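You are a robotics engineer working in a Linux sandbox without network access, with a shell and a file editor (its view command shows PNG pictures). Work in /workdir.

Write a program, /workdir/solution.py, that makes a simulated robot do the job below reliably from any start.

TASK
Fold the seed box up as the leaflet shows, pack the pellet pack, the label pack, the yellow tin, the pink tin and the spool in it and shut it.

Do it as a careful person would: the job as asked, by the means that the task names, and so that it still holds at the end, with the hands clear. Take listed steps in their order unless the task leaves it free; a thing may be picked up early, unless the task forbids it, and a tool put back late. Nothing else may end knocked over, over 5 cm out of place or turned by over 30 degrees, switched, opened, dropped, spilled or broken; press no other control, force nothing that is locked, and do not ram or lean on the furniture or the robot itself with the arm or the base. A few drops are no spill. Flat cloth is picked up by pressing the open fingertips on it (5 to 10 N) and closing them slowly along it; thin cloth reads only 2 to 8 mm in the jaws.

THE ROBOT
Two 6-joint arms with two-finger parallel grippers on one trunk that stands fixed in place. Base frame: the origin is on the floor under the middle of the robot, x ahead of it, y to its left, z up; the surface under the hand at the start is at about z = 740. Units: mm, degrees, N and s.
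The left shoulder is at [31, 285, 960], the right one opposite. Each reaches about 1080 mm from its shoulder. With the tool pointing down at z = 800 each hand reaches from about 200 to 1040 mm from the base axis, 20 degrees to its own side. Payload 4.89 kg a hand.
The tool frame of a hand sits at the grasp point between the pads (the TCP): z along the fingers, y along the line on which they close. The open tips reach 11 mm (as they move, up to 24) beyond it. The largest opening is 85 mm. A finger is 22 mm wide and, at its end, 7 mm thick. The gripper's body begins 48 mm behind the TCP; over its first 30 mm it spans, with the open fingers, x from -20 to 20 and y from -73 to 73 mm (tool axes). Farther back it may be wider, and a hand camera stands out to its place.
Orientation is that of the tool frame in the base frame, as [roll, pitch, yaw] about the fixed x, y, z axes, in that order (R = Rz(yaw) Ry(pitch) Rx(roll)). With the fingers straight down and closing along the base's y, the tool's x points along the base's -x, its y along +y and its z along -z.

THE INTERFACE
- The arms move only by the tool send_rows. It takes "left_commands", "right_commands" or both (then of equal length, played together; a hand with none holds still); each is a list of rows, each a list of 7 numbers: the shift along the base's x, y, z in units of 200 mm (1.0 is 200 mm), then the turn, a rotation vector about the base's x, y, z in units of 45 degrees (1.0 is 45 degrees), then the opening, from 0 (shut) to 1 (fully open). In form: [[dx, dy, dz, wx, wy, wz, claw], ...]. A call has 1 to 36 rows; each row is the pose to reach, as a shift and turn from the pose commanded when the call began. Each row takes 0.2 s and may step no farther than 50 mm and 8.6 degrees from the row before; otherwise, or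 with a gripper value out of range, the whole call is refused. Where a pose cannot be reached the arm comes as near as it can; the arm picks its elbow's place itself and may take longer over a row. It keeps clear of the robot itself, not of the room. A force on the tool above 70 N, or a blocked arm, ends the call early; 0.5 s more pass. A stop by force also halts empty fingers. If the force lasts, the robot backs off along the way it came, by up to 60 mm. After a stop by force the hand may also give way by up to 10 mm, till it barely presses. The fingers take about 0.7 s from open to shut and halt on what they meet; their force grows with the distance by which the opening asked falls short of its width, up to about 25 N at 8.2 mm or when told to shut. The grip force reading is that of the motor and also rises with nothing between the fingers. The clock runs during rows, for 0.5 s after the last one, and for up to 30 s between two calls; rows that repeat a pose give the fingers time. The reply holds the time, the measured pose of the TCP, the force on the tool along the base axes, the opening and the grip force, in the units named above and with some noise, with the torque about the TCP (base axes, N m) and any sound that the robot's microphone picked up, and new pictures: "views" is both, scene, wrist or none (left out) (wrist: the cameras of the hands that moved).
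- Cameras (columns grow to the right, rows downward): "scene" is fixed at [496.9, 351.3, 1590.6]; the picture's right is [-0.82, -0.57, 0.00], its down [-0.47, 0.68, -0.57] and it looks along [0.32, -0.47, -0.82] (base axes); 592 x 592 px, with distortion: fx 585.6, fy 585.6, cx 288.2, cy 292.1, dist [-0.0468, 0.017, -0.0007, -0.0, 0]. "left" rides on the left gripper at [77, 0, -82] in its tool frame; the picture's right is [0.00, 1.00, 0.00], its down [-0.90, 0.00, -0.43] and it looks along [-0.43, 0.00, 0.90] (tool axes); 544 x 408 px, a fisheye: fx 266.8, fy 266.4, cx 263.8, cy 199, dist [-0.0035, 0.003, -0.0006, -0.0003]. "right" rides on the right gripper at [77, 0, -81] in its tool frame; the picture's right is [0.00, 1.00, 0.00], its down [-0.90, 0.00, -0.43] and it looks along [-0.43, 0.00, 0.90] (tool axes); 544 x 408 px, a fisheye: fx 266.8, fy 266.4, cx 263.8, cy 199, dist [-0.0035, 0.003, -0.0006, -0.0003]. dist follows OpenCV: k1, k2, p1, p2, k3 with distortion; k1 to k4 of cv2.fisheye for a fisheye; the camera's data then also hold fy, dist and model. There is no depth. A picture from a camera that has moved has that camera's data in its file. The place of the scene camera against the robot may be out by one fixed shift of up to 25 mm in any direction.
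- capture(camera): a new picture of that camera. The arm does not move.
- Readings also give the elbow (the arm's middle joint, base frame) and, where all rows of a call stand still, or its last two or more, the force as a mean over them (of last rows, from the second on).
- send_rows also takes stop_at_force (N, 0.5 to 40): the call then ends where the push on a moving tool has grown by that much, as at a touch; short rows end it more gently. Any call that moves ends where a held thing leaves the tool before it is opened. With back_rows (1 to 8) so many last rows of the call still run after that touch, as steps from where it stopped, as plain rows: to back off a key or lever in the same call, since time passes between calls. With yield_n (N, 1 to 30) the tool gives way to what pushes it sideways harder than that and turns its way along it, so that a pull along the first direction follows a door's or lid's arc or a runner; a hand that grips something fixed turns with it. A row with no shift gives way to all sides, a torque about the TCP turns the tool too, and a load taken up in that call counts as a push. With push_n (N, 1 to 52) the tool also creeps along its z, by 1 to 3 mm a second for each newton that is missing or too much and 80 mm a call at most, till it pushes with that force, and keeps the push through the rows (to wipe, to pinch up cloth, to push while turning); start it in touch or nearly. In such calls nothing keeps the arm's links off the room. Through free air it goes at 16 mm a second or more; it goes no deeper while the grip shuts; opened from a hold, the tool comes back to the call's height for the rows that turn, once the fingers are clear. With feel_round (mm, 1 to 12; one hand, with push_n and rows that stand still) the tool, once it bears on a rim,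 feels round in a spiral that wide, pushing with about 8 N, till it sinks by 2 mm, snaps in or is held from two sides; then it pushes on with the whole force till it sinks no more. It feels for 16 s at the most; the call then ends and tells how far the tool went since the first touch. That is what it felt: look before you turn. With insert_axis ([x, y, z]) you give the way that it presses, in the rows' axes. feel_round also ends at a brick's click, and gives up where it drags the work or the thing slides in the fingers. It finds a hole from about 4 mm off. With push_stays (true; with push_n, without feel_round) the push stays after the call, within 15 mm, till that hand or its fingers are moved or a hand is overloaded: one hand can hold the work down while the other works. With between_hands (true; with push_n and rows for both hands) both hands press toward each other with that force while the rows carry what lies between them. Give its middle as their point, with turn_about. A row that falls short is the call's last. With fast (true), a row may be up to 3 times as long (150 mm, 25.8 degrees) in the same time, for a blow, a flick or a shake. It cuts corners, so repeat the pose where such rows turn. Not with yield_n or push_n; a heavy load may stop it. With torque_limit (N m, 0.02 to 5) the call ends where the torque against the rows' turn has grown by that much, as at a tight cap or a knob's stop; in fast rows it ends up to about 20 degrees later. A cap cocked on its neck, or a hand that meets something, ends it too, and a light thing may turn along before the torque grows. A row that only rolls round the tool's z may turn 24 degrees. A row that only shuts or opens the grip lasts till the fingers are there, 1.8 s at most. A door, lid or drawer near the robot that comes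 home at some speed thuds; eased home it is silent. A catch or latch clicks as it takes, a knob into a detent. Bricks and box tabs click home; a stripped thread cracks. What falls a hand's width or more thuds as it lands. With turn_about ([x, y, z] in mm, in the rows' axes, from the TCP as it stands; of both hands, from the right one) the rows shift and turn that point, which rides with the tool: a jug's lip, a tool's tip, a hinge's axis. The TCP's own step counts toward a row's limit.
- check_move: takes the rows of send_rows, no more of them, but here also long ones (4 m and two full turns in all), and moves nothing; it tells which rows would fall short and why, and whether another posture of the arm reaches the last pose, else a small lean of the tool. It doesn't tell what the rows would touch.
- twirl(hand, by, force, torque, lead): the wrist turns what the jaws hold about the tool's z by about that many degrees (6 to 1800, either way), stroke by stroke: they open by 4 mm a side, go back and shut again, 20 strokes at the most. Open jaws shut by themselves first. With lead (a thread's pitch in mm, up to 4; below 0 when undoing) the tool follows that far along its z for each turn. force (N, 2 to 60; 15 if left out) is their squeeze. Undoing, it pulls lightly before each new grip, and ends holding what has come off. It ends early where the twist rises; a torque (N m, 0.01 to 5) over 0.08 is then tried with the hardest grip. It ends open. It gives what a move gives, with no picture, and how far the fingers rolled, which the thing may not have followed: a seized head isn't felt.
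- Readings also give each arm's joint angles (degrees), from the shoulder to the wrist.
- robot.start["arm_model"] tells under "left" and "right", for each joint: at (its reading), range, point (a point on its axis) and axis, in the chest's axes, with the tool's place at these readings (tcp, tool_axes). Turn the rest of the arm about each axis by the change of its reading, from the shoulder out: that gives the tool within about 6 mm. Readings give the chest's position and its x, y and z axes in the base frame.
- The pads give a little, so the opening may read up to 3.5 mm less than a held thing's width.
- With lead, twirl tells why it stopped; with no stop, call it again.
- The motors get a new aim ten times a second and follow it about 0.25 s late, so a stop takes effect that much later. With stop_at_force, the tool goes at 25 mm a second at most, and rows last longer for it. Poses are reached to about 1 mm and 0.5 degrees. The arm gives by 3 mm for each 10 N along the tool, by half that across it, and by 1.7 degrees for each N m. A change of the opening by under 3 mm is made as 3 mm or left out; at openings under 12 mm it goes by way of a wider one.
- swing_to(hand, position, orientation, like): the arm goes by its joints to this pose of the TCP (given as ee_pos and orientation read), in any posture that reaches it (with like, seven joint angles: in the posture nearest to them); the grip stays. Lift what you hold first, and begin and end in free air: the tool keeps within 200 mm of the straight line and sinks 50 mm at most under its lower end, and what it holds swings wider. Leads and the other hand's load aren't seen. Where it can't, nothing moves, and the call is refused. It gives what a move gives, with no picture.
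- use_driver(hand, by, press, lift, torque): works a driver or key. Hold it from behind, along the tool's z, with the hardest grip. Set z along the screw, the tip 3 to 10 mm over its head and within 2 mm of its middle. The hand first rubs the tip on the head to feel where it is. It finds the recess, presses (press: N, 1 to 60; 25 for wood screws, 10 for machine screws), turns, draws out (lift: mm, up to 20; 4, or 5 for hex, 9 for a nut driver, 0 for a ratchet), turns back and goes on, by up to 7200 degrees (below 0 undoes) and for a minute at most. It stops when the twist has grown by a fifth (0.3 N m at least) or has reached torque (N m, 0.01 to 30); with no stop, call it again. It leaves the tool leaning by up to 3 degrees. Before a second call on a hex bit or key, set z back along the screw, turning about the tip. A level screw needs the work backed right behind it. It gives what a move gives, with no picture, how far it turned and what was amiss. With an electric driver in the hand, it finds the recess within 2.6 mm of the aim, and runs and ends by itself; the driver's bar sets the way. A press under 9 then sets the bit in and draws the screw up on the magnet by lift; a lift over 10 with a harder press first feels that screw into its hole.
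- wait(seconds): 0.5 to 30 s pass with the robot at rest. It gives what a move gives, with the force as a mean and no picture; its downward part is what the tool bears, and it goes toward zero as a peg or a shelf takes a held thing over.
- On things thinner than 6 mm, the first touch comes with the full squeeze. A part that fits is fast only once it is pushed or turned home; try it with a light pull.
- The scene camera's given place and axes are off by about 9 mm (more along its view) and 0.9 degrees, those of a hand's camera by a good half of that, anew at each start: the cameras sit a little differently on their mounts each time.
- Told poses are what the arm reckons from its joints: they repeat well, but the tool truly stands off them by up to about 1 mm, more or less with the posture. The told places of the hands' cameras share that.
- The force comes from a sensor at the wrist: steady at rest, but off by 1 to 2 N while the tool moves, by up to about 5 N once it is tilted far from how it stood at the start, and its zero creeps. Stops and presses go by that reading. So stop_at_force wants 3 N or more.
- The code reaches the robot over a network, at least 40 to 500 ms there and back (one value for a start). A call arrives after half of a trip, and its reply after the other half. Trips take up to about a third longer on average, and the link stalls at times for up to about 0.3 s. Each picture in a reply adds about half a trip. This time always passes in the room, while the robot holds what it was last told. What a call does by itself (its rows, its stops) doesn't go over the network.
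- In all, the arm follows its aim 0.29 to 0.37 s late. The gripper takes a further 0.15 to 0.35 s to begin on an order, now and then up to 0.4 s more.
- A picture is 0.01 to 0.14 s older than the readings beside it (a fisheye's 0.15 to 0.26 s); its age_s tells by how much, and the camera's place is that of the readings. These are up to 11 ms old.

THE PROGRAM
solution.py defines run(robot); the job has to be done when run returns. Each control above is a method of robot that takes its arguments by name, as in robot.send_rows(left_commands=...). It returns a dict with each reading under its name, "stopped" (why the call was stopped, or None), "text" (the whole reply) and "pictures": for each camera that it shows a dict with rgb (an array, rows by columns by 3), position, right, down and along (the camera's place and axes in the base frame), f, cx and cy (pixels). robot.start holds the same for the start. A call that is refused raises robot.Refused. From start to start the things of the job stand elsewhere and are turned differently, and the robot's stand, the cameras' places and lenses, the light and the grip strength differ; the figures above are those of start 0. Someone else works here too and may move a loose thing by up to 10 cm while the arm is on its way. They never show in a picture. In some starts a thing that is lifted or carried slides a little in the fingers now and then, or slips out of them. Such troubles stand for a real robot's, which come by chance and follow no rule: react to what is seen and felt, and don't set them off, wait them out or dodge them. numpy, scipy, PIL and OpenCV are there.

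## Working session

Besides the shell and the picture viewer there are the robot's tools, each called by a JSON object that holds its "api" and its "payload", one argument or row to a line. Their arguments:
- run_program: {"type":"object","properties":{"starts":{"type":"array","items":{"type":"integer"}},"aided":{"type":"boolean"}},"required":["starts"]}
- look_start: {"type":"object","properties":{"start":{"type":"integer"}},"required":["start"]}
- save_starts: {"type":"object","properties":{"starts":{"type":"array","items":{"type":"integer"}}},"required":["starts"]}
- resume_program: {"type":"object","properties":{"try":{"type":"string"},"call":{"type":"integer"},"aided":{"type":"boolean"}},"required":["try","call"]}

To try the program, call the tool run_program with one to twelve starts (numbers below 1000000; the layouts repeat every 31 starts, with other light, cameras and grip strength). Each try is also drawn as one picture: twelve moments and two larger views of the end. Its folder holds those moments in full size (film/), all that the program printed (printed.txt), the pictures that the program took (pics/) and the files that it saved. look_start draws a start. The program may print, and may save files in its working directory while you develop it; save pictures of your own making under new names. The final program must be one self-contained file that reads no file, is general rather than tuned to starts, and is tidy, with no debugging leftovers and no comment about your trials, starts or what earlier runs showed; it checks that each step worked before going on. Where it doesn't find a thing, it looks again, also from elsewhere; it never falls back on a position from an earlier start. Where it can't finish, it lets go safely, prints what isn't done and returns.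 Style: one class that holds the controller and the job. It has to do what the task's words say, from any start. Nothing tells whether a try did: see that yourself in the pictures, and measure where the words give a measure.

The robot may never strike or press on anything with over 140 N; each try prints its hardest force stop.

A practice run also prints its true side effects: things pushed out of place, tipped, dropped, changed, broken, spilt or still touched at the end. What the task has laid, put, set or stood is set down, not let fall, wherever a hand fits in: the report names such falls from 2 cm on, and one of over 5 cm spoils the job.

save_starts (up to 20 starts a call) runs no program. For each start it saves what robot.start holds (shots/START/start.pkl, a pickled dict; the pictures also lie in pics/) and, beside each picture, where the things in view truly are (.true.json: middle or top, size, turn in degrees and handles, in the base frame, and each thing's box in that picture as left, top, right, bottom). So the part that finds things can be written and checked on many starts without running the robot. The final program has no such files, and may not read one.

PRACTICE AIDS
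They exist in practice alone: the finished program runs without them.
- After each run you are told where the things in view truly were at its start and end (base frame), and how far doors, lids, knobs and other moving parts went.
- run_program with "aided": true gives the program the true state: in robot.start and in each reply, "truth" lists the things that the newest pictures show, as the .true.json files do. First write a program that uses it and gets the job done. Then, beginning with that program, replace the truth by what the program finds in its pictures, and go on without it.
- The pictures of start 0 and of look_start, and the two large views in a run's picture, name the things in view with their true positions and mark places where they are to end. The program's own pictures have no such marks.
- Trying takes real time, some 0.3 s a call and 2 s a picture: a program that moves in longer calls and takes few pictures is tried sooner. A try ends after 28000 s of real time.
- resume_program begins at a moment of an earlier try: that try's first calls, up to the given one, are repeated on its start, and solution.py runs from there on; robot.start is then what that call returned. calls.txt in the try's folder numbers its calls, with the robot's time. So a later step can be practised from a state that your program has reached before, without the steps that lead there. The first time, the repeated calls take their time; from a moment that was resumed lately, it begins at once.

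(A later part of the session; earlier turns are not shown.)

{"api": "run_program", "payload": {
  "starts": [206,207,208,209,210,213,214,215,217,218,219,230]
}}

```text
start 206: the program ran to its end; ended at 879 s after 349 calls; force stops 0; side effects: none; picture: runs/082_start206/film.png
truly, at the start (base frame, mm): seed box middle [773.0, 12.0, 741.0], turned -150.0 degrees; pellet pack middle [692.0, 247.0, 752.0], turned -169.0 degrees; seed box inside top [774.0, 10.0, 743.0], turned -150.0 degrees; label pack middle [881.0, 265.0, 750.0], turned 39.0 degrees; yellow tin middle [666.0, 353.0, 751.0], turned 147.0 degrees; pink tin middle [888.0, 363.0, 751.0], turned 99.0 degrees; spool middle [786.0, 322.0, 753.0], turned -3.0 degrees; seed box right side middle [662.0, -52.0, 741.0], turned to 0.0 degrees (shut 90.0, open 0.0); seed box right front ear middle [607.0, 46.0, 741.0], turned to -0.0 degrees (shut 90.0, open 0.0); seed box right back ear middle [718.0, -149.0, 741.0], turned to 0.0 degrees (shut 90.0, open 0.0); seed box front wall middle [717.0, 109.0, 741.0], turned to -0.0 degrees (shut 90.0, open 0.0); seed box wall top middle [703.0, 134.0, 741.0], turned to -0.0 degrees (shut 90.0, open 0.0); seed box right lid wing middle [782.0, -240.0, 741.0], turned to 0.0 degrees (shut 90.0, open 0.0); seed box back wall middle [829.0, -86.0, 741.0], turned to -0.0 degrees (shut 90.0, open 0.0); seed box inner wall middle [688.0, 159.0, 741.0], turned to -0.0 degrees (shut 90.0, open 0.0); seed box lid middle [882.0, -179.0, 741.0], turned to 0.0 degrees (shut 90.0, open 0.0)
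truly, at the end (base frame, mm): seed box middle [705.0, -139.0, 741.0], turned 180.0 degrees; spool middle [645.0, -170.0, 756.0], turned 5.0 degrees; seed box wall top middle [705.0, -56.0, 793.0], turned to 87.4 degrees (shut 90.0, open 0.0); seed box front wall middle [705.0, -52.0, 767.0], turned to 89.4 degrees (shut 90.0, open 0.0); seed box right front ear middle [632.0, -56.0, 767.0], turned to 89.6 degrees (shut 90.0, open 0.0); seed box inner wall middle [705.0, -60.0, 768.0], turned to 91.8 degrees (shut 90.0, open 0.0); seed box back wall middle [704.0, -227.0, 767.0], turned to 87.5 degrees (shut 90.0, open 0.0); seed box lid middle [705.0, -146.0, 793.0], turned to 92.1 degrees (shut 90.0, open 0.0); seed box right lid wing middle [608.0, -143.0, 773.0], turned to 92.3 degrees (shut 90.0, open 0.0); seed box right side middle [603.0, -139.0, 767.0], turned to 89.9 degrees (shut 90.0, open 0.0); seed box left side middle [806.0, -139.0, 767.0], turned to 89.3 degrees (shut 90.0, open 0.0)
truly, parts that move: seed box right side turns from 90 (shut) to 0 (open) degrees: 0 at the start, 0 to 152.2 on the way, 89.9 at the end; seed box right front ear turns from 90 (shut) to 0 (open) degrees: -0 at the start, -48.7 to 164.5 on the way, 89.6 at the end; seed box right back ear turns from 90 (shut) to 0 (open) degrees: 0 at the start, -48.6 to 168.7 on the way, 89.5 at the end; seed box front wall turns from 90 (shut) to 0 (open) degrees: -0 at the start, -0 to 90.6 on the way, 89.4 at the end; seed box wall top turns from 90 (shut) to 0 (open) degrees: -0 at the start, -0.1 to 98.1 on the way, 87.4 at the end; seed box right lid wing turns from 90 (shut) to 0 (open) degrees: 0 at the start, 0 to 159.8 on the way, 92.3 at the end; seed box back wall turns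 from 90 (shut) to 0 (open) degrees: -0 at the start, -0.1 to 88.9 on the way, 87.5 at the end; seed box inner wall turns from 90 (shut) to 0 (open) degrees: -0 at the start, -0 to 109.7 on the way, 91.8 at the end
The seed box is folded, packed and shut.

start 207: the program ran to its end; ended at 924 s after 366 calls; force stops 0; side effects: none; picture: runs/082_start207/film.png
truly, at the start (base frame, mm): seed box middle [761.0, -228.0, 741.0], turned 157.0 degrees; pellet pack middle [823.0, 139.0, 752.0], turned 145.0 degrees; seed box inside top [761.0, -230.0, 743.0], turned 157.0 degrees; label pack middle [980.0, 4.0, 750.0], turned -160.0 degrees; yellow tin middle [821.0, 312.0, 751.0], turned -136.0 degrees; pink tin middle [727.0, 118.0, 751.0], turned 18.0 degrees; spool middle [949.0, 144.0, 753.0], turned -83.0 degrees; seed box right back ear middle [601.0, -282.0, 741.0], turned to 0.0 degrees (shut 90.0, open 0.0); seed box right side middle [644.0, -179.0, 741.0], turned to 0.0 degrees (shut 90.0, open 0.0); seed box back wall middle [718.0, -332.0, 741.0], turned to -0.0 degrees (shut 90.0, open 0.0); seed box right lid wing middle [567.0, -388.0, 741.0], turned to 0.0 degrees (shut 90.0, open 0.0); seed box lid middle [676.0, -430.0, 741.0], turned to -0.0 degrees (shut 90.0, open 0.0); seed box right front ear middle [688.0, -75.0, 741.0], turned to -0.0 degrees (shut 90.0, open 0.0); seed box front wall middle [805.0, -125.0, 741.0], turned to -0.0 degrees (shut 90.0, open 0.0); seed box left back ear middle [835.0, -381.0, 741.0], turned to 0.0 degrees (shut 90.0, open 0.0); seed box left side middle [879.0, -278.0, 741.0], turned to 0.0 degrees (shut 90.0, open 0.0)
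truly, at the end (base frame, mm): seed box middle [704.0, -144.0, 741.0], turned -179.0 degrees; spool middle [643.0, -175.0, 756.0], turned -65.0 degrees; seed box wall top middle [702.0, -60.0, 793.0], turned to 89.1 degrees (shut 90.0, open 0.0); seed box front wall middle [702.0, -57.0, 767.0], turned to 89.4 degrees (shut 90.0, open 0.0); seed box lid flap middle [702.0, -69.0, 774.0], turned to 88.1 degrees (shut 90.0, open 0.0); seed box right front ear middle [630.0, -62.0, 767.0], turned to 89.6 degrees (shut 90.0, open 0.0); seed box back wall middle [705.0, -231.0, 767.0], turned to 87.4 degrees (shut 90.0, open 0.0); seed box lid middle [704.0, -151.0, 794.0], turned to 91.4 degrees (shut 90.0, open 0.0); seed box right lid wing middle [607.0, -149.0, 774.0], turned to 92.4 degrees (shut 90.0, open 0.0); seed box right side middle [602.0, -146.0, 767.0], turned to 89.3 degrees (shut 90.0, open 0.0); seed box left side middle [805.0, -142.0, 767.0], turned to 89.3 degrees (shut 90.0, open 0.0); leaflet middle [1042.0, -306.0, 873.0], turned -97.0 degrees
truly, parts that move: seed box right back ear turns from 90 (shut) to 0 (open) degrees: 0 at the start, -43.2 to 166.9 on the way, 89.4 at the end; seed box right side turns from 90 (shut) to 0 (open) degrees: 0 at the start, 0 to 150.7 on the way, 89.3 at the end; seed box back wall turns from 90 (shut) to 0 (open) degrees: -0 at the start, -0.2 to 89.7 on the way, 87.4 at the end; seed box right lid wing turns from 90 (shut) to 0 (open) degrees: 0 at the start, 0 to 160 on the way, 92.4 at the end; seed box lid turns from 90 (shut) to 0 (open) degrees: -0 at the start, -1.4 to 91.4 on the way, 91.4 at the end; seed box right front ear turns from 90 (shut) to 0 (open) degrees: -0 at the start, -43.3 to 164.6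 on the way, 89.6 at the end; seed box front wall turns from 90 (shut) to 0 (open) degrees: -0 at the start, -0 to 90.8 on the way, 89.4 at the end; seed box left back ear turns from 90 (shut) to 0 (open) degrees: 0 at the start, -36.2 to 168.4 on the way, 89.4 at the end
The seed box is folded, packed and shut.

start 208: the program ran to its end; ended at 954 s after 367 calls; force stops 0; side effects: none; picture: runs/082_start208/film.png
truly, at the start (base frame, mm): seed box middle [871.0, -252.0, 741.0], turned 154.0 degrees; pellet pack middle [747.0, 260.0, 752.0], turned 39.0 degrees; seed box inside top [870.0, -254.0, 743.0], turned 154.0 degrees; label pack middle [823.0, 77.0, 750.0], turned 62.0 degrees; yellow tin middle [928.0, 76.0, 751.0], turned 32.0 degrees; pink tin middle [862.0, 183.0, 751.0], turned -97.0 degrees; spool middle [697.0, 29.0, 753.0], turned 172.0 degrees; seed box right lid wing middle [669.0, -401.0, 741.0], turned to 0.0 degrees (shut 90.0, open 0.0); seed box right back ear middle [708.0, -297.0, 741.0], turned to 0.0 degrees (shut 90.0, open 0.0); seed box lid middle [775.0, -450.0, 741.0], turned to 0.0 degrees (shut 90.0, open 0.0); seed box back wall middle [822.0, -353.0, 741.0], turned to -0.0 degrees (shut 90.0, open 0.0); seed box right side middle [757.0, -197.0, 741.0], turned to 0.0 degrees (shut 90.0, open 0.0); seed box lid flap middle [730.0, -542.0, 741.0], turned to 0.0 degrees (shut 90.0, open 0.0); seed box left lid wing middle [879.0, -504.0, 741.0], turned to 0.0 degrees (shut 90.0, open 0.0); seed box left back ear middle [936.0, -408.0, 741.0], turned to 0.0 degrees (shut 90.0, open 0.0); seed box right front ear middle [806.0, -96.0, 741.0], turned to -0.0 degrees (shut 90.0, open 0.0)
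truly, at the end (base frame, mm): seed box middle [753.0, -142.0, 741.0], turned -180.0 degrees; spool middle [694.0, -174.0, 756.0], turned -157.0 degrees; seed box wall top middle [753.0, -59.0, 793.0], turned to 88.7 degrees (shut 90.0, open 0.0); seed box front wall middle [753.0, -56.0, 767.0], turned to 89.4 degrees (shut 90.0, open 0.0); seed box inner wall middle [753.0, -63.0, 768.0], turned to 90.5 degrees (shut 90.0, open 0.0); seed box lid flap middle [753.0, -67.0, 770.0], turned to 87.7 degrees (shut 90.0, open 0.0); seed box back wall middle [754.0, -230.0, 767.0], turned to 88.3 degrees (shut 90.0, open 0.0); seed box right back ear middle [681.0, -226.0, 767.0], turned to 90.0 degrees (shut 90.0, open 0.0); seed box lid middle [753.0, -149.0, 792.0], turned to 92.2 degrees (shut 90.0, open 0.0); seed box right lid wing middle [658.0, -146.0, 772.0], turned to 93.4 degrees (shut 90.0, open 0.0); seed box right side middle [652.0, -143.0, 767.0], turned to 90.1 degrees (shut 90.0, open 0.0); seed box left lid wing middle [849.0, -146.0, 772.0], turned to 94.3 degrees (shut 90.0, open 0.0); seed box left side middle [855.0, -142.0, 767.0], turned to 89.3 degrees (shut 90.0, open 0.0)
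truly, parts that move: seed box right lid wing turns from 90 (shut) to 0 (open) degrees: 0 at the start, 0 to 161 on the way, 93.4 at the end; seed box right back ear turns from 90 (shut) to 0 (open) degrees: 0 at the start, -47 to 167.5 on the way, 90 at the end; seed box lid turns from 90 (shut) to 0 (open) degrees: 0 at the start, -1.3 to 92.2 on the way, 92.2 at the end; seed box back wall turns from 90 (shut) to 0 (open) degrees: -0 at the start, -0.2 to 89 on the way, 88.3 at the end; seed box right side turns from 90 (shut) to 0 (open) degrees: 0 at the start, 0 to 151.7 on the way, 90.1 at the end; seed box lid flap turns from 90 (shut) to 0 (open) degrees: 0 at the start, 0 to 116.6 on the way, 87.7 at the end; seed box left lid wing turns from 90 (shut) to 0 (open) degrees: 0 at the start, 0 to 162.4 on the way, 94.3 at the end; seed box left back ear turns from 90 (shut) to 0 (open) degrees: 0 at the start, -34 to 167.2 on the way, 89.5 at the end
The seed box is folded, packed and shut.

start 209: the program ran to its end; ended at 938 s after 373 calls; force stops 0; side effects: none; picture: runs/082_start209/film.png
truly, at the start (base frame, mm): seed box middle [774.0, -268.0, 741.0], turned 152.0 degrees; pellet pack middle [834.0, 173.0, 752.0], turned -150.0 degrees; seed box inside top [774.0, -270.0, 743.0], turned 152.0 degrees; label pack middle [974.0, -14.0, 750.0], turned -71.0 degrees; yellow tin middle [975.0, 148.0, 751.0], turned -139.0 degrees; pink tin middle [795.0, 23.0, 751.0], turned -131.0 degrees; spool middle [882.0, 57.0, 753.0], turned -98.0 degrees; seed box right back ear middle [610.0, -307.0, 741.0], turned to 0.0 degrees (shut 90.0, open 0.0); seed box right side middle [662.0, -208.0, 741.0], turned to 0.0 degrees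 (shut 90.0, open 0.0); seed box back wall middle [721.0, -367.0, 741.0], turned to -0.0 degrees (shut 90.0, open 0.0); seed box right lid wing middle [566.0, -409.0, 741.0], turned to 0.0 degrees (shut 90.0, open 0.0); seed box lid middle [671.0, -461.0, 741.0], turned to 0.0 degrees (shut 90.0, open 0.0); seed box right front ear middle [716.0, -109.0, 741.0], turned to -0.0 degrees (shut 90.0, open 0.0); seed box front wall middle [828.0, -169.0, 741.0], turned to -0.0 degrees (shut 90.0, open 0.0); seed box left back ear middle [833.0, -427.0, 741.0], turned to 0.0 degrees (shut 90.0, open 0.0); seed box wall top middle [841.0, -144.0, 741.0], turned to -0.0 degrees (shut 90.0, open 0.0)
truly, at the end (base frame, mm): seed box middle [706.0, -141.0, 741.0], turned -179.0 degrees; spool middle [653.0, -173.0, 756.0], turned -73.0 degrees; seed box wall top middle [704.0, -58.0, 793.0], turned to 87.6 degrees (shut 90.0, open 0.0); seed box front wall middle [704.0, -55.0, 767.0], turned to 89.4 degrees (shut 90.0, open 0.0); seed box right front ear middle [631.0, -60.0, 767.0], turned to 89.6 degrees (shut 90.0, open 0.0); seed box inner wall middle [704.0, -62.0, 768.0], turned to 91.5 degrees (shut 90.0, open 0.0); seed box back wall middle [708.0, -229.0, 767.0], turned to 87.4 degrees (shut 90.0, open 0.0); seed box lid middle [706.0, -149.0, 794.0], turned to 91.2 degrees (shut 90.0, open 0.0); seed box right lid wing middle [610.0, -147.0, 775.0], turned to 93.8 degrees (shut 90.0, open 0.0); seed box right side middle [604.0, -144.0, 767.0], turned to 89.8 degrees (shut 90.0, open 0.0); seed box left side middle [807.0, -139.0, 767.0], turned to 89.3 degrees (shut 90.0, open 0.0)
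truly, parts that move: seed box right back ear turns from 90 (shut) to 0 (open) degrees: 0 at the start, -52.7 to 166.9 on the way, 89.4 at the end; seed box right side turns from 90 (shut) to 0 (open) degrees: 0 at the start, 0 to 153.2 on the way, 89.8 at the end; seed box back wall turns from 90 (shut) to 0 (open) degrees: -0 at the start, -0.1 to 89.8 on the way, 87.4 at the end; seed box right lid wing turns from 90 (shut) to 0 (open) degrees: 0 at the start, 0 to 161.8 on the way, 93.8 at the end; seed box lid turns from 90 (shut) to 0 (open) degrees: 0 at the start, -1.5 to 91.3 on the way, 91.2 at the end; seed box right front ear turns from 90 (shut) to 0 (open) degrees: -0 at the start, -52.8 to 163.5 on the way, 89.6 at the end; seed box front wall turns from 90 (shut) to 0 (open) degrees: -0 at the start, -0 to 90.6 on the way, 89.4 at the end; seed box left back ear turns from 90 (shut) to 0 (open) degrees: 0 at the start, -37.8 to 169 on the way, 89.4 at the end
The seed box is folded, packed and shut.

start 210: the program ran to its end; ended at 896 s after 361 calls; force stops 0; side effects: none; picture: runs/082_start210/film.png
truly, at the start (base frame, mm): seed box middle [820.0, -201.0, 741.0], turned -176.0 degrees; pellet pack middle [906.0, 216.0, 752.0], turned -98.0 degrees; seed box inside top [820.0, -203.0, 743.0], turned -176.0 degrees; label pack middle [752.0, 227.0, 750.0], turned -116.0 degrees; yellow tin middle [984.0, 22.0, 751.0], turned 83.0 degrees; pink tin middle [796.0, 83.0, 751.0], turned -75.0 degrees; spool middle [918.0, 95.0, 753.0], turned -26.0 degrees; seed box right side middle [693.0, -210.0, 741.0], turned to 0.0 degrees (shut 90.0, open 0.0); seed box right back ear middle [701.0, -321.0, 741.0],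 turned to 0.0 degrees (shut 90.0, open 0.0); seed box right front ear middle [685.0, -98.0, 741.0], turned to -0.0 degrees (shut 90.0, open 0.0); seed box right lid wing middle [719.0, -431.0, 741.0], turned to 0.0 degrees (shut 90.0, open 0.0); seed box back wall middle [828.0, -313.0, 741.0], turned to -0.0 degrees (shut 90.0, open 0.0); seed box front wall middle [812.0, -89.0, 741.0], turned to -0.0 degrees (shut 90.0, open 0.0); seed box wall top middle [810.0, -60.0, 741.0], turned to -0.0 degrees (shut 90.0, open 0.0); seed box inner wall middle [808.0, -32.0, 741.0], turned to -0.0 degrees (shut 90.0, open 0.0); seed box lid middle [836.0, -420.0, 741.0], turned to 0.0 degrees (shut 90.0, open 0.0)
truly, at the end (base frame, mm): seed box middle [755.0, -143.0, 741.0], turned -178.0 degrees; spool middle [699.0, -176.0, 756.0], turned -4.0 degrees; seed box wall top middle [752.0, -59.0, 793.0], turned to 89.1 degrees (shut 90.0, open 0.0); seed box front wall middle [752.0, -56.0, 767.0], turned to 89.4 degrees (shut 90.0, open 0.0); seed box lid flap middle [752.0, -68.0, 777.0], turned to 88.7 degrees (shut 90.0, open 0.0); seed box right front ear middle [679.0, -62.0, 767.0], turned to 89.6 degrees (shut 90.0, open 0.0); seed box inner wall middle [752.0, -63.0, 768.0], turned to 90.1 degrees (shut 90.0, open 0.0); seed box back wall middle [758.0, -230.0, 767.0], turned to 87.4 degrees (shut 90.0, open 0.0); seed box lid middle [755.0, -150.0, 795.0], turned to 90.6 degrees (shut 90.0, open 0.0); seed box right lid wing middle [660.0, -150.0, 776.0], turned to 93.8 degrees (shut 90.0, open 0.0); seed box right side middle [653.0, -147.0, 767.0], turned to 89.3 degrees (shut 90.0, open 0.0); seed box left lid wing middle [851.0, -142.0, 776.0], turned to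 93.1 degrees (shut 90.0, open 0.0); seed box left side middle [857.0, -139.0, 767.0], turned to 89.3 degrees (shut 90.0, open 0.0)
truly, parts that move: seed box right side turns from 90 (shut) to 0 (open) degrees: 0 at the start, 0 to 152.1 on the way, 89.3 at the end; seed box right back ear turns from 90 (shut) to 0 (open) degrees: 0 at the start, -48.9 to 167.8 on the way, 89.4 at the end; seed box right front ear turns from 90 (shut) to 0 (open) degrees: -0 at the start, -48.9 to 165.4 on the way, 89.6 at the end; seed box right lid wing turns from 90 (shut) to 0 (open) degrees: 0 at the start, 0 to 162.5 on the way, 93.8 at the end; seed box back wall turns from 90 (shut) to 0 (open) degrees: -0 at the start, -0.1 to 90 on the way, 87.4 at the end; seed box front wall turns from 90 (shut) to 0 (open) degrees: -0 at the start, -0 to 90.8 on the way, 89.4 at the end; seed box wall top turns from 90 (shut) to 0 (open) degrees: -0 at the start, -0 to 98.1 on the way, 89.1 at the end; seed box inner wall turns from 90 (shut) to 0 (open) degrees: -0 at the start, -0 to 109.3 on the way, 90.1 at the end
The seed box is folded, packed and shut.

start 213: the program ran to its end; ended at 899 s after 355 calls; force stops 0; side effects: none; picture: runs/082_start213/film.png
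truly, at the start (base frame, mm): seed box middle [763.0, -250.0, 741.0], turned -152.0 degrees; pellet pack middle [932.0, -21.0, 752.0], turned 163.0 degrees; seed box inside top [763.0, -251.0, 743.0], turned -152.0 degrees; label pack middle [682.0, 118.0, 750.0], turned -86.0 degrees; yellow tin middle [792.0, 58.0, 751.0], turned -32.0 degrees; pink tin middle [668.0, 16.0, 751.0], turned -3.0 degrees; spool middle [927.0, 187.0, 753.0], turned -101.0 degrees; seed box right back ear middle [704.0, -408.0, 741.0], turned to 0.0 degrees (shut 90.0, open 0.0); seed box right side middle [651.0, -310.0, 741.0], turned to 0.0 degrees (shut 90.0, open 0.0); seed box back wall middle [816.0, -348.0, 741.0], turned to -0.0 degrees (shut 90.0, open 0.0); seed box right lid wing middle [765.0, -501.0, 741.0], turned to 0.0 degrees (shut 90.0, open 0.0); seed box lid middle [866.0, -443.0, 741.0], turned to 0.0 degrees (shut 90.0, open 0.0); seed box right front ear middle [598.0, -210.0, 741.0], turned to -0.0 degrees (shut 90.0, open 0.0); seed box front wall middle [710.0, -151.0, 741.0], turned to -0.0 degrees (shut 90.0, open 0.0); seed box left back ear middle [927.0, -288.0, 741.0], turned to 0.0 degrees (shut 90.0, open 0.0); seed box wall top middle [696.0, -125.0, 741.0], turned to -0.0 degrees (shut 90.0, open 0.0)
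truly, at the end (base frame, mm): seed box middle [704.0, -139.0, 741.0], turned 180.0 degrees; spool middle [645.0, -171.0, 756.0], turned -85.0 degrees; seed box wall top middle [704.0, -55.0, 793.0], turned to 89.4 degrees (shut 90.0, open 0.0); seed box front wall middle [704.0, -52.0, 767.0], turned to 89.4 degrees (shut 90.0, open 0.0); seed box right front ear middle [632.0, -55.0, 767.0], turned to 89.6 degrees (shut 90.0, open 0.0); seed box inner wall middle [704.0, -59.0, 768.0], turned to 89.8 degrees (shut 90.0, open 0.0); seed box back wall middle [704.0, -226.0, 767.0], turned to 87.5 degrees (shut 90.0, open 0.0); seed box lid middle [704.0, -146.0, 792.0], turned to 92.6 degrees (shut 90.0, open 0.0); seed box right lid wing middle [608.0, -142.0, 772.0], turned to 92.5 degrees (shut 90.0, open 0.0); seed box right side middle [603.0, -139.0, 767.0], turned to 90.0 degrees (shut 90.0, open 0.0); seed box left side middle [806.0, -139.0, 767.0], turned to 89.5 degrees (shut 90.0, open 0.0)
truly, parts that move: seed box right back ear turns from 90 (shut) to 0 (open) degrees: 0 at the start, -45 to 169.2 on the way, 89.6 at the end; seed box right side turns from 90 (shut) to 0 (open) degrees: 0 at the start, 0 to 151.2 on the way, 90 at the end; seed box back wall turns from 90 (shut) to 0 (open) degrees: -0 at the start, -0.1 to 90 on the way, 87.5 at the end; seed box right lid wing turns from 90 (shut) to 0 (open) degrees: 0 at the start, 0 to 160.3 on the way, 92.5 at the end; seed box lid turns from 90 (shut) to 0 (open) degrees: 0 at the start, -1.3 to 92.6 on the way, 92.6 at the end; seed box right front ear turns from 90 (shut) to 0 (open) degrees: -0 at the start, -45.1 to 164.2 on the way, 89.6 at the end; seed box front wall turns from 90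 (shut) to 0 (open) degrees: -0 at the start, -0 to 90.7 on the way, 89.4 at the end; seed box left back ear turns from 90 (shut) to 0 (open) degrees: 0 at the start, -45.7 to 166.8 on the way, 89.4 at the end
The seed box is folded, packed and shut.

start 214: the program ran to its end; ended at 1119 s after 400 calls; force stops 0; side effects: none; picture: runs/082_start214/film.png
truly, at the start (base frame, mm): seed box middle [783.0, -248.0, 741.0], turned -3.0 degrees; pellet pack middle [832.0, 256.0, 752.0], turned 177.0 degrees; seed box inside top [783.0, -246.0, 743.0], turned -3.0 degrees; label pack middle [918.0, 345.0, 750.0], turned -140.0 degrees; yellow tin middle [696.0, 207.0, 751.0], turned -90.0 degrees; pink tin middle [774.0, 166.0, 751.0], turned 44.0 degrees; spool middle [920.0, 150.0, 753.0], turned -22.0 degrees; seed box left back ear middle [662.0, -130.0, 741.0], turned to 0.0 degrees (shut 90.0, open 0.0); seed box left side middle [656.0, -242.0, 741.0], turned to 0.0 degrees (shut 90.0, open 0.0); seed box left front ear middle [650.0, -354.0, 741.0], turned to -0.0 degrees (shut 90.0, open 0.0); seed box left lid wing middle [678.0, -20.0, 741.0], turned to 0.0 degrees (shut 90.0, open 0.0); seed box lid flap middle [799.0, 73.0, 741.0], turned to 0.0 degrees (shut 90.0, open 0.0); seed box back wall middle [789.0, -136.0, 741.0], turned to -0.0 degrees (shut 90.0, open 0.0); seed box lid middle [794.0, -29.0, 741.0], turned to 0.0 degrees (shut 90.0, open 0.0)
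truly, at the end (base frame, mm): seed box middle [706.0, -143.0, 741.0], turned -179.0 degrees; spool middle [652.0, -175.0, 756.0], turned -4.0 degrees; seed box wall top middle [704.0, -60.0, 793.0], turned to 88.0 degrees (shut 90.0, open 0.0); seed box front wall middle [704.0, -57.0, 767.0], turned to 89.4 degrees (shut 90.0, open 0.0); seed box right front ear middle [632.0, -62.0, 767.0], turned to 89.6 degrees (shut 90.0, open 0.0); seed box inner wall middle [704.0, -64.0, 768.0], turned to 91.2 degrees (shut 90.0, open 0.0); seed box back wall middle [709.0, -231.0, 767.0], turned to 87.5 degrees (shut 90.0, open 0.0); seed box lid middle [707.0, -150.0, 793.0], turned to 92.3 degrees (shut 90.0, open 0.0); seed box right lid wing middle [611.0, -150.0, 773.0], turned to 93.9 degrees (shut 90.0, open 0.0); seed box right side middle [605.0, -146.0, 767.0], turned to 89.9 degrees (shut 90.0, open 0.0); seed box left side middle [808.0, -141.0, 767.0], turned to 89.7 degrees (shut 90.0, open 0.0)
truly, parts that move: seed box left back ear turns from 90 (shut) to 0 (open) degrees: 0 at the start, -41 to 170 on the way, 89.4 at the end; seed box left side turns from 90 (shut) to 0 (open) degrees: 0 at the start, 0 to 150.2 on the way, 89.7 at the end; seed box left front ear turns from 90 (shut) to 0 (open) degrees: -0 at the start, -41.1 to 163.1 on the way, 89.6 at the end; seed box left lid wing turns from 90 (shut) to 0 (open) degrees: 0 at the start, 0 to 162 on the way, 94.7 at the end; seed box lid flap turns from 90 (shut) to 0 (open) degrees: 0 at the start, 0 to 121.6 on the way, 87.4 at the end; seed box back wall turns from 90 (shut) to 0 (open) degrees: -0 at the start, -0.1 to 89.2 on the way, 87.5 at the end; seed box lid turns from 90 (shut)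 to 0 (open) degrees: 0 at the start, -1.4 to 92.3 on the way, 92.3 at the end; seed box front wall turns from 90 (shut) to 0 (open) degrees: -0 at the start, -0.3 to 90.5 on the way, 89.4 at the end
The seed box is folded, packed and shut.

start 215: the program ran to its end; ended at 949 s after 354 calls; force stops 0; side effects: none; picture: runs/082_start215/film.png
truly, at the start (base frame, mm): seed box middle [799.0, -173.0, 741.0], turned -165.0 degrees; pellet pack middle [968.0, 160.0, 752.0], turned 40.0 degrees; seed box inside top [800.0, -175.0, 743.0], turned -165.0 degrees; label pack middle [813.0, 251.0, 750.0], turned 131.0 degrees; yellow tin middle [765.0, 111.0, 751.0], turned 8.0 degrees; pink tin middle [982.0, 254.0, 751.0], turned 135.0 degrees; spool middle [651.0, 236.0, 753.0], turned 144.0 degrees; seed box right side middle [676.0, -206.0, 741.0], turned to 0.0 degrees (shut 90.0, open 0.0); seed box right front ear middle [647.0, -97.0, 741.0], turned to -0.0 degrees (shut 90.0, open 0.0); seed box right back ear middle [706.0, -314.0, 741.0], turned to 0.0 degrees (shut 90.0, open 0.0); seed box right lid wing middle [744.0, -418.0, 741.0], turned to 0.0 degrees (shut 90.0, open 0.0); seed box front wall middle [770.0, -65.0, 741.0], turned to -0.0 degrees (shut 90.0, open 0.0); seed box wall top middle [762.0, -37.0, 741.0], turned to -0.0 degrees (shut 90.0, open 0.0); seed box back wall middle [828.0, -281.0, 741.0], turned to -0.0 degrees (shut 90.0, open 0.0); seed box inner wall middle [755.0, -9.0, 741.0], turned to -0.0 degrees (shut 90.0, open 0.0)
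truly, at the end (base frame, mm): seed box middle [704.0, -139.0, 741.0], turned -180.0 degrees; spool middle [643.0, -171.0, 756.0], turned 161.0 degrees; seed box wall top middle [703.0, -55.0, 792.0], turned to 91.2 degrees (shut 90.0, open 0.0); seed box front wall middle [703.0, -52.0, 767.0], turned to 89.4 degrees (shut 90.0, open 0.0); seed box right front ear middle [631.0, -56.0, 767.0], turned to 89.6 degrees (shut 90.0, open 0.0); seed box inner wall middle [703.0, -59.0, 767.0], turned to 88.0 degrees (shut 90.0, open 0.0); seed box back wall middle [704.0, -226.0, 767.0], turned to 87.6 degrees (shut 90.0, open 0.0); seed box left back ear middle [777.0, -222.0, 767.0], turned to 89.4 degrees (shut 90.0, open 0.0); seed box lid middle [704.0, -146.0, 792.0], turned to 93.0 degrees (shut 90.0, open 0.0); seed box right lid wing middle [608.0, -143.0, 772.0], turned to 93.6 degrees (shut 90.0, open 0.0); seed box right side middle [602.0, -139.0, 767.0], turned to 90.0 degrees (shut 90.0, open 0.0); seed box left lid wing middle [799.0, -142.0, 772.0], turned to 95.6 degrees (shut 90.0, open 0.0); seed box left side middle [805.0, -138.0, 767.0], turned to 89.5 degrees (shut 90.0, open 0.0)
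truly, parts that move: seed box right side turns from 90 (shut) to 0 (open) degrees: 0 at the start, 0 to 152.3 on the way, 90 at the end; seed box right front ear turns from 90 (shut) to 0 (open) degrees: -0 at the start, -49.6 to 164.9 on the way, 89.6 at the end; seed box right back ear turns from 90 (shut) to 0 (open) degrees: 0 at the start, -49.6 to 168.9 on the way, 89.5 at the end; seed box right lid wing turns from 90 (shut) to 0 (open) degrees: 0 at the start, 0 to 161 on the way, 93.6 at the end; seed box front wall turns from 90 (shut) to 0 (open) degrees: -0 at the start, -0 to 90.5 on the way, 89.4 at the end; seed box wall top turns from 90 (shut) to 0 (open) degrees: -0 at the start, -0 to 98.1 on the way, 91.2 at the end; seed box back wall turns from 90 (shut) to 0 (open) degrees: -0 at the start, -0.1 to 89.7 on the way, 87.6 at the end; seed box inner wall turns from 90 (shut) to 0 (open) degrees: -0 at the start, -0 to 109.2 on the way, 88 at the end
The seed box is folded, packed and shut.

start 217: the program ran to its end; ended at 926 s after 376 calls; force stops 0; side effects: none; picture: runs/082_start217/film.png
truly, at the start (base frame, mm): seed box middle [804.0, -305.0, 741.0], turned 173.0 degrees; pellet pack middle [751.0, 228.0, 752.0], turned 78.0 degrees; seed box inside top [803.0, -306.0, 743.0], turned 173.0 degrees; label pack middle [941.0, 36.0, 750.0], turned -147.0 degrees; yellow tin middle [843.0, 53.0, 751.0], turned -93.0 degrees; pink tin middle [880.0, 192.0, 751.0], turned -31.0 degrees; spool middle [986.0, 127.0, 753.0], turned 134.0 degrees; seed box right side middle [677.0, -289.0, 741.0], turned to 0.0 degrees (shut 90.0, open 0.0); seed box right back ear middle [664.0, -400.0, 741.0], turned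 to 0.0 degrees (shut 90.0, open 0.0); seed box right front ear middle [691.0, -177.0, 741.0], turned to -0.0 degrees (shut 90.0, open 0.0); seed box right lid wing middle [660.0, -511.0, 741.0], turned to 0.0 degrees (shut 90.0, open 0.0); seed box back wall middle [790.0, -416.0, 741.0], turned to -0.0 degrees (shut 90.0, open 0.0); seed box front wall middle [817.0, -193.0, 741.0], turned to -0.0 degrees (shut 90.0, open 0.0); seed box wall top middle [821.0, -165.0, 741.0], turned to -0.0 degrees (shut 90.0, open 0.0); seed box inner wall middle [824.0, -136.0, 741.0], turned to -0.0 degrees (shut 90.0, open 0.0); seed box lid middle [777.0, -522.0, 741.0], turned to 0.0 degrees (shut 90.0, open 0.0)
truly, at the end (base frame, mm): seed box middle [705.0, -142.0, 741.0], turned -179.0 degrees; spool middle [648.0, -174.0, 756.0], turned 151.0 degrees; seed box wall top middle [704.0, -59.0, 792.0], turned to 91.2 degrees (shut 90.0, open 0.0); seed box front wall middle [704.0, -56.0, 767.0], turned to 89.4 degrees (shut 90.0, open 0.0); seed box right front ear middle [632.0, -60.0, 767.0], turned to 89.6 degrees (shut 90.0, open 0.0); seed box inner wall middle [704.0, -63.0, 767.0], turned to 88.0 degrees (shut 90.0, open 0.0); seed box back wall middle [707.0, -230.0, 767.0], turned to 87.6 degrees (shut 90.0, open 0.0); seed box lid middle [706.0, -149.0, 791.0], turned to 93.4 degrees (shut 90.0, open 0.0); seed box right lid wing middle [610.0, -148.0, 771.0], turned to 94.5 degrees (shut 90.0, open 0.0); seed box right side middle [604.0, -144.0, 767.0], turned to 89.6 degrees (shut 90.0, open 0.0); seed box left side middle [807.0, -141.0, 767.0], turned to 89.5 degrees (shut 90.0, open 0.0)
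truly, parts that move: seed box right side turns from 90 (shut) to 0 (open) degrees: 0 at the start, 0 to 152.2 on the way, 89.6 at the end; seed box right back ear turns from 90 (shut) to 0 (open) degrees: 0 at the start, -48.6 to 168.2 on the way, 89.4 at the end; seed box right front ear turns from 90 (shut) to 0 (open) degrees: -0 at the start, -48.6 to 163.1 on the way, 89.6 at the end; seed box right lid wing turns from 90 (shut) to 0 (open) degrees: 0 at the start, 0 to 163.2 on the way, 94.5 at the end; seed box back wall turns from 90 (shut) to 0 (open) degrees: -0 at the start, -0 to 90.5 on the way, 87.6 at the end; seed box front wall turns from 90 (shut) to 0 (open) degrees: -0 at the start, -0 to 90.5 on the way, 89.4 at the end; seed box wall top turns from 90 (shut) to 0 (open) degrees: -0 at the start, -0.1 to 98.1 on the way, 91.2 at the end; seed box inner wall turns from 90 (shut) to 0 (open) degrees: -0 at the start, -0 to 109 on the way, 88 at the end
The seed box is folded, packed and shut.

start 218: the program ran to its end; ended at 1019 s after 406 calls; force stops 0; side effects: none; picture: runs/082_start218/film.png
truly, at the start (base frame, mm): seed box middle [771.0, -304.0, 741.0], turned -170.0 degrees; pellet pack middle [960.0, 47.0, 752.0], turned -111.0 degrees; seed box inside top [772.0, -305.0, 743.0], turned -170.0 degrees; label pack middle [886.0, 170.0, 750.0], turned -152.0 degrees; yellow tin middle [672.0, 41.0, 751.0], turned 16.0 degrees; pink tin middle [753.0, 91.0, 751.0], turned -79.0 degrees; spool middle [852.0, -29.0, 753.0], turned -108.0 degrees; seed box right front ear middle [627.0, -215.0, 741.0], turned to -0.0 degrees (shut 90.0, open 0.0); seed box right side middle [646.0, -326.0, 741.0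], turned to 0.0 degrees (shut 90.0, open 0.0); seed box front wall middle [752.0, -193.0, 741.0], turned to -0.0 degrees (shut 90.0, open 0.0); seed box wall top middle [747.0, -165.0, 741.0], turned to -0.0 degrees (shut 90.0, open 0.0); seed box right back ear middle [666.0, -436.0, 741.0], turned to 0.0 degrees (shut 90.0, open 0.0); seed box inner wall middle [742.0, -137.0, 741.0], turned to -0.0 degrees (shut 90.0, open 0.0); seed box back wall middle [791.0, -414.0, 741.0], turned to -0.0 degrees (shut 90.0, open 0.0); seed box left front ear middle [877.0, -171.0, 741.0], turned to -0.0 degrees (shut 90.0, open 0.0); seed box right lid wing middle [695.0, -543.0, 741.0], turned to 0.0 degrees (shut 90.0, open 0.0)
truly, at the end (base frame, mm): seed box middle [702.0, -144.0, 741.0], turned -179.0 degrees; pellet pack middle [653.0, -112.0, 755.0], turned -1.0 degrees; label pack middle [740.0, -111.0, 753.0], turned -178.0 degrees; yellow tin middle [758.0, -168.0, 754.0], turned 49.0 degrees; pink tin middle [700.0, -180.0, 754.0], turned -53.0 degrees; seed box wall top middle [701.0, -60.0, 793.0], turned to 89.4 degrees (shut 90.0, open 0.0); seed box front wall middle [701.0, -57.0, 767.0], turned to 89.4 degrees (shut 90.0, open 0.0); seed box right front ear middle [629.0, -61.0, 767.0], turned to 89.6 degrees (shut 90.0, open 0.0); seed box inner wall middle [701.0, -64.0, 768.0], turned to 89.8 degrees (shut 90.0, open 0.0); seed box back wall middle [704.0, -231.0, 767.0], turned to 88.7 degrees (shut 90.0, open 0.0); seed box lid middle [703.0, -150.0, 792.0], turned to 91.5 degrees (shut 90.0, open 0.0); seed box right lid wing middle [606.0, -148.0, 772.0], turned to 92.0 degrees (shut 90.0, open 0.0); seed box right side middle [601.0, -145.0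, 767.0], turned to 89.3 degrees (shut 90.0, open 0.0); seed box left side middle [804.0, -142.0, 767.0], turned to 89.2 degrees (shut 90.0, open 0.0)
truly, parts that move: seed box right front ear turns from 90 (shut) to 0 (open) degrees: -0 at the start, -40 to 165.8 on the way, 89.6 at the end; seed box right side turns from 90 (shut) to 0 (open) degrees: 0 at the start, 0 to 149.8 on the way, 89.3 at the end; seed box front wall turns from 90 (shut) to 0 (open) degrees: -0 at the start, -0 to 90.8 on the way, 89.4 at the end; seed box wall top turns from 90 (shut) to 0 (open) degrees: -0 at the start, -0 to 98.2 on the way, 89.4 at the end; seed box right back ear turns from 90 (shut) to 0 (open) degrees: 0 at the start, -39.9 to 168.3 on the way, 90 at the end; seed box inner wall turns from 90 (shut) to 0 (open) degrees: -0 at the start, -0 to 108.7 on the way, 89.8 at the end; seed box back wall turns from 90 (shut) to 0 (open) degrees: -0 at the start, -0.1 to 89.5 on the way, 88.7 at the end; seed box left front ear turns from 90 (shut) to 0 (open) degrees: -0 at the start, -34.3 to 161.3 on the way, 89.6 at the end
The seed box is folded, packed and shut.

start 219: the program ran to its end; ended at 890 s after 355 calls; force stops 0; side effects: none; picture: runs/082_start219/film.png
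truly, at the start (base frame, mm): seed box middle [739.0, -177.0, 741.0], turned 177.0 degrees; pellet pack middle [976.0, 115.0, 752.0], turned 122.0 degrees; seed box inside top [739.0, -178.0, 743.0], turned 177.0 degrees; label pack middle [700.0, 213.0, 750.0], turned -35.0 degrees; yellow tin middle [806.0, 182.0, 751.0], turned -148.0 degrees; pink tin middle [881.0, 71.0, 751.0], turned 39.0 degrees; spool middle [928.0, 275.0, 753.0], turned -121.0 degrees; seed box back wall middle [733.0, -289.0, 741.0], turned to -0.0 degrees (shut 90.0, open 0.0); seed box right back ear middle [606.0, -281.0, 741.0], turned to 0.0 degrees (shut 90.0, open 0.0); seed box right side middle [612.0, -169.0, 741.0], turned to 0.0 degrees (shut 90.0, open 0.0); seed box lid middle [727.0, -396.0, 741.0], turned to 0.0 degrees (shut 90.0, open 0.0); seed box right lid wing middle [610.0, -392.0, 741.0], turned to 0.0 degrees (shut 90.0, open 0.0); seed box left back ear middle [860.0, -296.0, 741.0], turned to 0.0 degrees (shut 90.0, open 0.0); seed box left side middle [866.0, -184.0, 741.0], turned to 0.0 degrees (shut 90.0, open 0.0); seed box front wall middle [746.0, -65.0, 741.0], turned to -0.0 degrees (shut 90.0, open 0.0); seed box right front ear middle [619.0, -57.0, 741.0], turned to -0.0 degrees (shut 90.0, open 0.0)
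truly, at the end (base frame, mm): spool middle [644.0, -171.0, 756.0], turned -111.0 degrees; seed box wall top middle [704.0, -55.0, 793.0], turned to 89.8 degrees (shut 90.0, open 0.0); seed box front wall middle [704.0, -51.0, 767.0], turned to 89.4 degrees (shut 90.0, open 0.0); seed box right front ear middle [632.0, -55.0, 767.0], turned to 89.6 degrees (shut 90.0, open 0.0); seed box inner wall middle [704.0, -59.0, 767.0], turned to 89.4 degrees (shut 90.0, open 0.0); seed box back wall middle [705.0, -226.0, 767.0], turned to 87.5 degrees (shut 90.0, open 0.0); seed box lid middle [704.0, -145.0, 792.0], turned to 92.7 degrees (shut 90.0, open 0.0); seed box right lid wing middle [608.0, -142.0, 772.0], turned to 91.4 degrees (shut 90.0, open 0.0); seed box right side middle [603.0, -138.0, 767.0], turned to 89.8 degrees (shut 90.0, open 0.0); seed box left side middle [806.0, -138.0, 767.0], turned to 89.5 degrees (shut 90.0, open 0.0)
truly, parts that move: seed box back wall turns from 90 (shut) to 0 (open) degrees: -0 at the start, -0.1 to 89.9 on the way, 87.5 at the end; seed box right back ear turns from 90 (shut) to 0 (open) degrees: 0 at the start, -42.9 to 169.3 on the way, 89.5 at the end; seed box right side turns from 90 (shut) to 0 (open) degrees: 0 at the start, 0 to 150.6 on the way, 89.8 at the end; seed box lid turns from 90 (shut) to 0 (open) degrees: 0 at the start, -1.2 to 92.7 on the way, 92.7 at the end; seed box right lid wing turns from 90 (shut) to 0 (open) degrees: 0 at the start, 0 to 157.9 on the way, 91.4 at the end; seed box left back ear turns from 90 (shut) to 0 (open) degrees: 0 at the start, -45.6 to 166.7 on the way, 89.4 at the end; seed box left side turns from 90 (shut) to 0 (open) degrees: 0 at the start, 0 to 151.5 on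 the way, 89.5 at the end; seed box front wall turns from 90 (shut) to 0 (open) degrees: -0 at the start, -0 to 90.7 on the way, 89.4 at the end
The seed box is folded, packed and shut.

start 230: the program ran to its end; ended at 952 s after 371 calls; force stops 0; side effects: none; picture: runs/082_start230/film.png
truly, at the start (base frame, mm): seed box middle [799.0, -248.0, 741.0], turned 166.0 degrees; pellet pack middle [909.0, 201.0, 752.0], turned 92.0 degrees; seed box inside top [799.0, -250.0, 743.0], turned 166.0 degrees; label pack middle [995.0, 11.0, 750.0], turned -75.0 degrees; yellow tin middle [824.0, 179.0, 751.0], turned 67.0 degrees; pink tin middle [791.0, 17.0, 751.0], turned -174.0 degrees; spool middle [657.0, -18.0, 753.0], turned -102.0 degrees; seed box right back ear middle [649.0, -326.0, 741.0], turned to 0.0 degrees (shut 90.0, open 0.0); seed box right lid wing middle [632.0, -436.0, 741.0], turned to 0.0 degrees (shut 90.0, open 0.0); seed box right side middle [676.0, -217.0, 741.0], turned to 0.0 degrees (shut 90.0, open 0.0); seed box back wall middle [772.0, -357.0, 741.0], turned to -0.0 degrees (shut 90.0, open 0.0); seed box lid middle [746.0, -461.0, 741.0], turned to 0.0 degrees (shut 90.0, open 0.0); seed box right front ear middle [703.0, -108.0, 741.0], turned to -0.0 degrees (shut 90.0, open 0.0); seed box lid flap middle [721.0, -560.0, 741.0], turned to 0.0 degrees (shut 90.0, open 0.0); seed box left back ear middle [895.0, -387.0, 741.0], turned to 0.0 degrees (shut 90.0, open 0.0); seed box left lid wing middle [859.0, -492.0, 741.0], turned to 0.0 degrees (shut 90.0, open 0.0)
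truly, at the end (base frame, mm): seed box middle [704.0, -139.0, 741.0], turned 180.0 degrees; spool middle [647.0, -171.0, 756.0], turned -73.0 degrees; seed box wall top middle [705.0, -56.0, 793.0], turned to 89.0 degrees (shut 90.0, open 0.0); seed box front wall middle [705.0, -52.0, 767.0], turned to 89.4 degrees (shut 90.0, open 0.0); seed box lid flap middle [705.0, -64.0, 777.0], turned to 88.8 degrees (shut 90.0, open 0.0); seed box right front ear middle [632.0, -56.0, 767.0], turned to 89.6 degrees (shut 90.0, open 0.0); seed box back wall middle [704.0, -227.0, 767.0], turned to 87.4 degrees (shut 90.0, open 0.0); seed box right back ear middle [631.0, -223.0, 767.0], turned to 89.4 degrees (shut 90.0, open 0.0); seed box lid middle [704.0, -147.0, 795.0], turned to 90.5 degrees (shut 90.0, open 0.0); seed box right lid wing middle [608.0, -142.0, 776.0], turned to 92.1 degrees (shut 90.0, open 0.0); seed box right side middle [603.0, -139.0, 767.0], turned to 89.8 degrees (shut 90.0, open 0.0); seed box left side middle [806.0, -139.0, 767.0], turned to 89.3 degrees (shut 90.0, open 0.0)
truly, parts that move: seed box right back ear turns from 90 (shut) to 0 (open) degrees: 0 at the start, -39.7 to 168.2 on the way, 89.4 at the end; seed box right lid wing turns from 90 (shut) to 0 (open) degrees: 0 at the start, 0 to 158.7 on the way, 92.1 at the end; seed box right side turns from 90 (shut) to 0 (open) degrees: 0 at the start, 0 to 149.9 on the way, 89.8 at the end; seed box back wall turns from 90 (shut) to 0 (open) degrees: -0 at the start, -0.2 to 89.9 on the way, 87.4 at the end; seed box lid turns from 90 (shut) to 0 (open) degrees: 0 at the start, -1.3 to 91.1 on the way, 90.5 at the end; seed box right front ear turns from 90 (shut) to 0 (open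) degrees: -0 at the start, -39.8 to 165 on the way, 89.6 at the end; seed box lid flap turns from 90 (shut) to 0 (open) degrees: 0 at the start, 0 to 120.2 on the way, 88.8 at the end; seed box left back ear turns from 90 (shut) to 0 (open) degrees: 0 at the start, -41.2 to 167.1 on the way, 89.4 at the end
The seed box is folded, packed and shut.
```

```bash
cd /workdir/w && cmp ../solution.py final_082.py && echo same && cat ends.py && python ends.py 082 && for d in ../runs/082_*; do echo $d; cat $d/printed.txt; done
```

```text
same
import sys,glob
from PIL import Image,ImageDraw
ds=sorted(d for r in sys.argv[1:] for d in glob.glob(f'/workdir/runs/{r}_start*'))
n=len(ds); c=min(n,5) if n<=10 else 6; rows=(n+c-1)//c; S=300
W=Image.new('RGB',(S*c,S*2*rows))
for i,d in enumerate(ds):
    x,y=S*(i%c),2*S*(i//c)
    W.paste(Image.open(sorted(glob.glob(d+'/pics/*_right.png'))[-3]).crop((130,0,538,408)).resize((S,S)),(x,y))
    im=Image.open(sorted(glob.glob(d+'/film/*'))[-1]); w,h=im.size
    W.paste(im.crop((int(.15*w),int(.25*h),int(.85*w),int(.95*h))).resize((S,S)),(x,y+S))
    ImageDraw.Draw(W).text((x+4,y+4),d.split('/')[-1],fill='yellow')
W.save('/tmp/m.png')
../runs/082_start206
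The seed box is folded, packed and shut.
../runs/082_start207
The seed box is folded, packed and shut.
../runs/082_start208
The seed box is folded, packed and shut.
../runs/082_start209
The seed box is folded, packed and shut.
../runs/082_start210
The seed box is folded, packed and shut.
../runs/082_start213
The seed box is folded, packed and shut.
../runs/082_start214
The seed box is folded, packed and shut.
../runs/082_start215
The seed box is folded, packed and shut.
../runs/082_start217
The seed box is folded, packed and shut.
../runs/082_start218
The seed box is folded, packed and shut.
../runs/082_start219
The seed box is folded, packed and shut.
../runs/082_start230
The seed box is folded, packed and shut.
```

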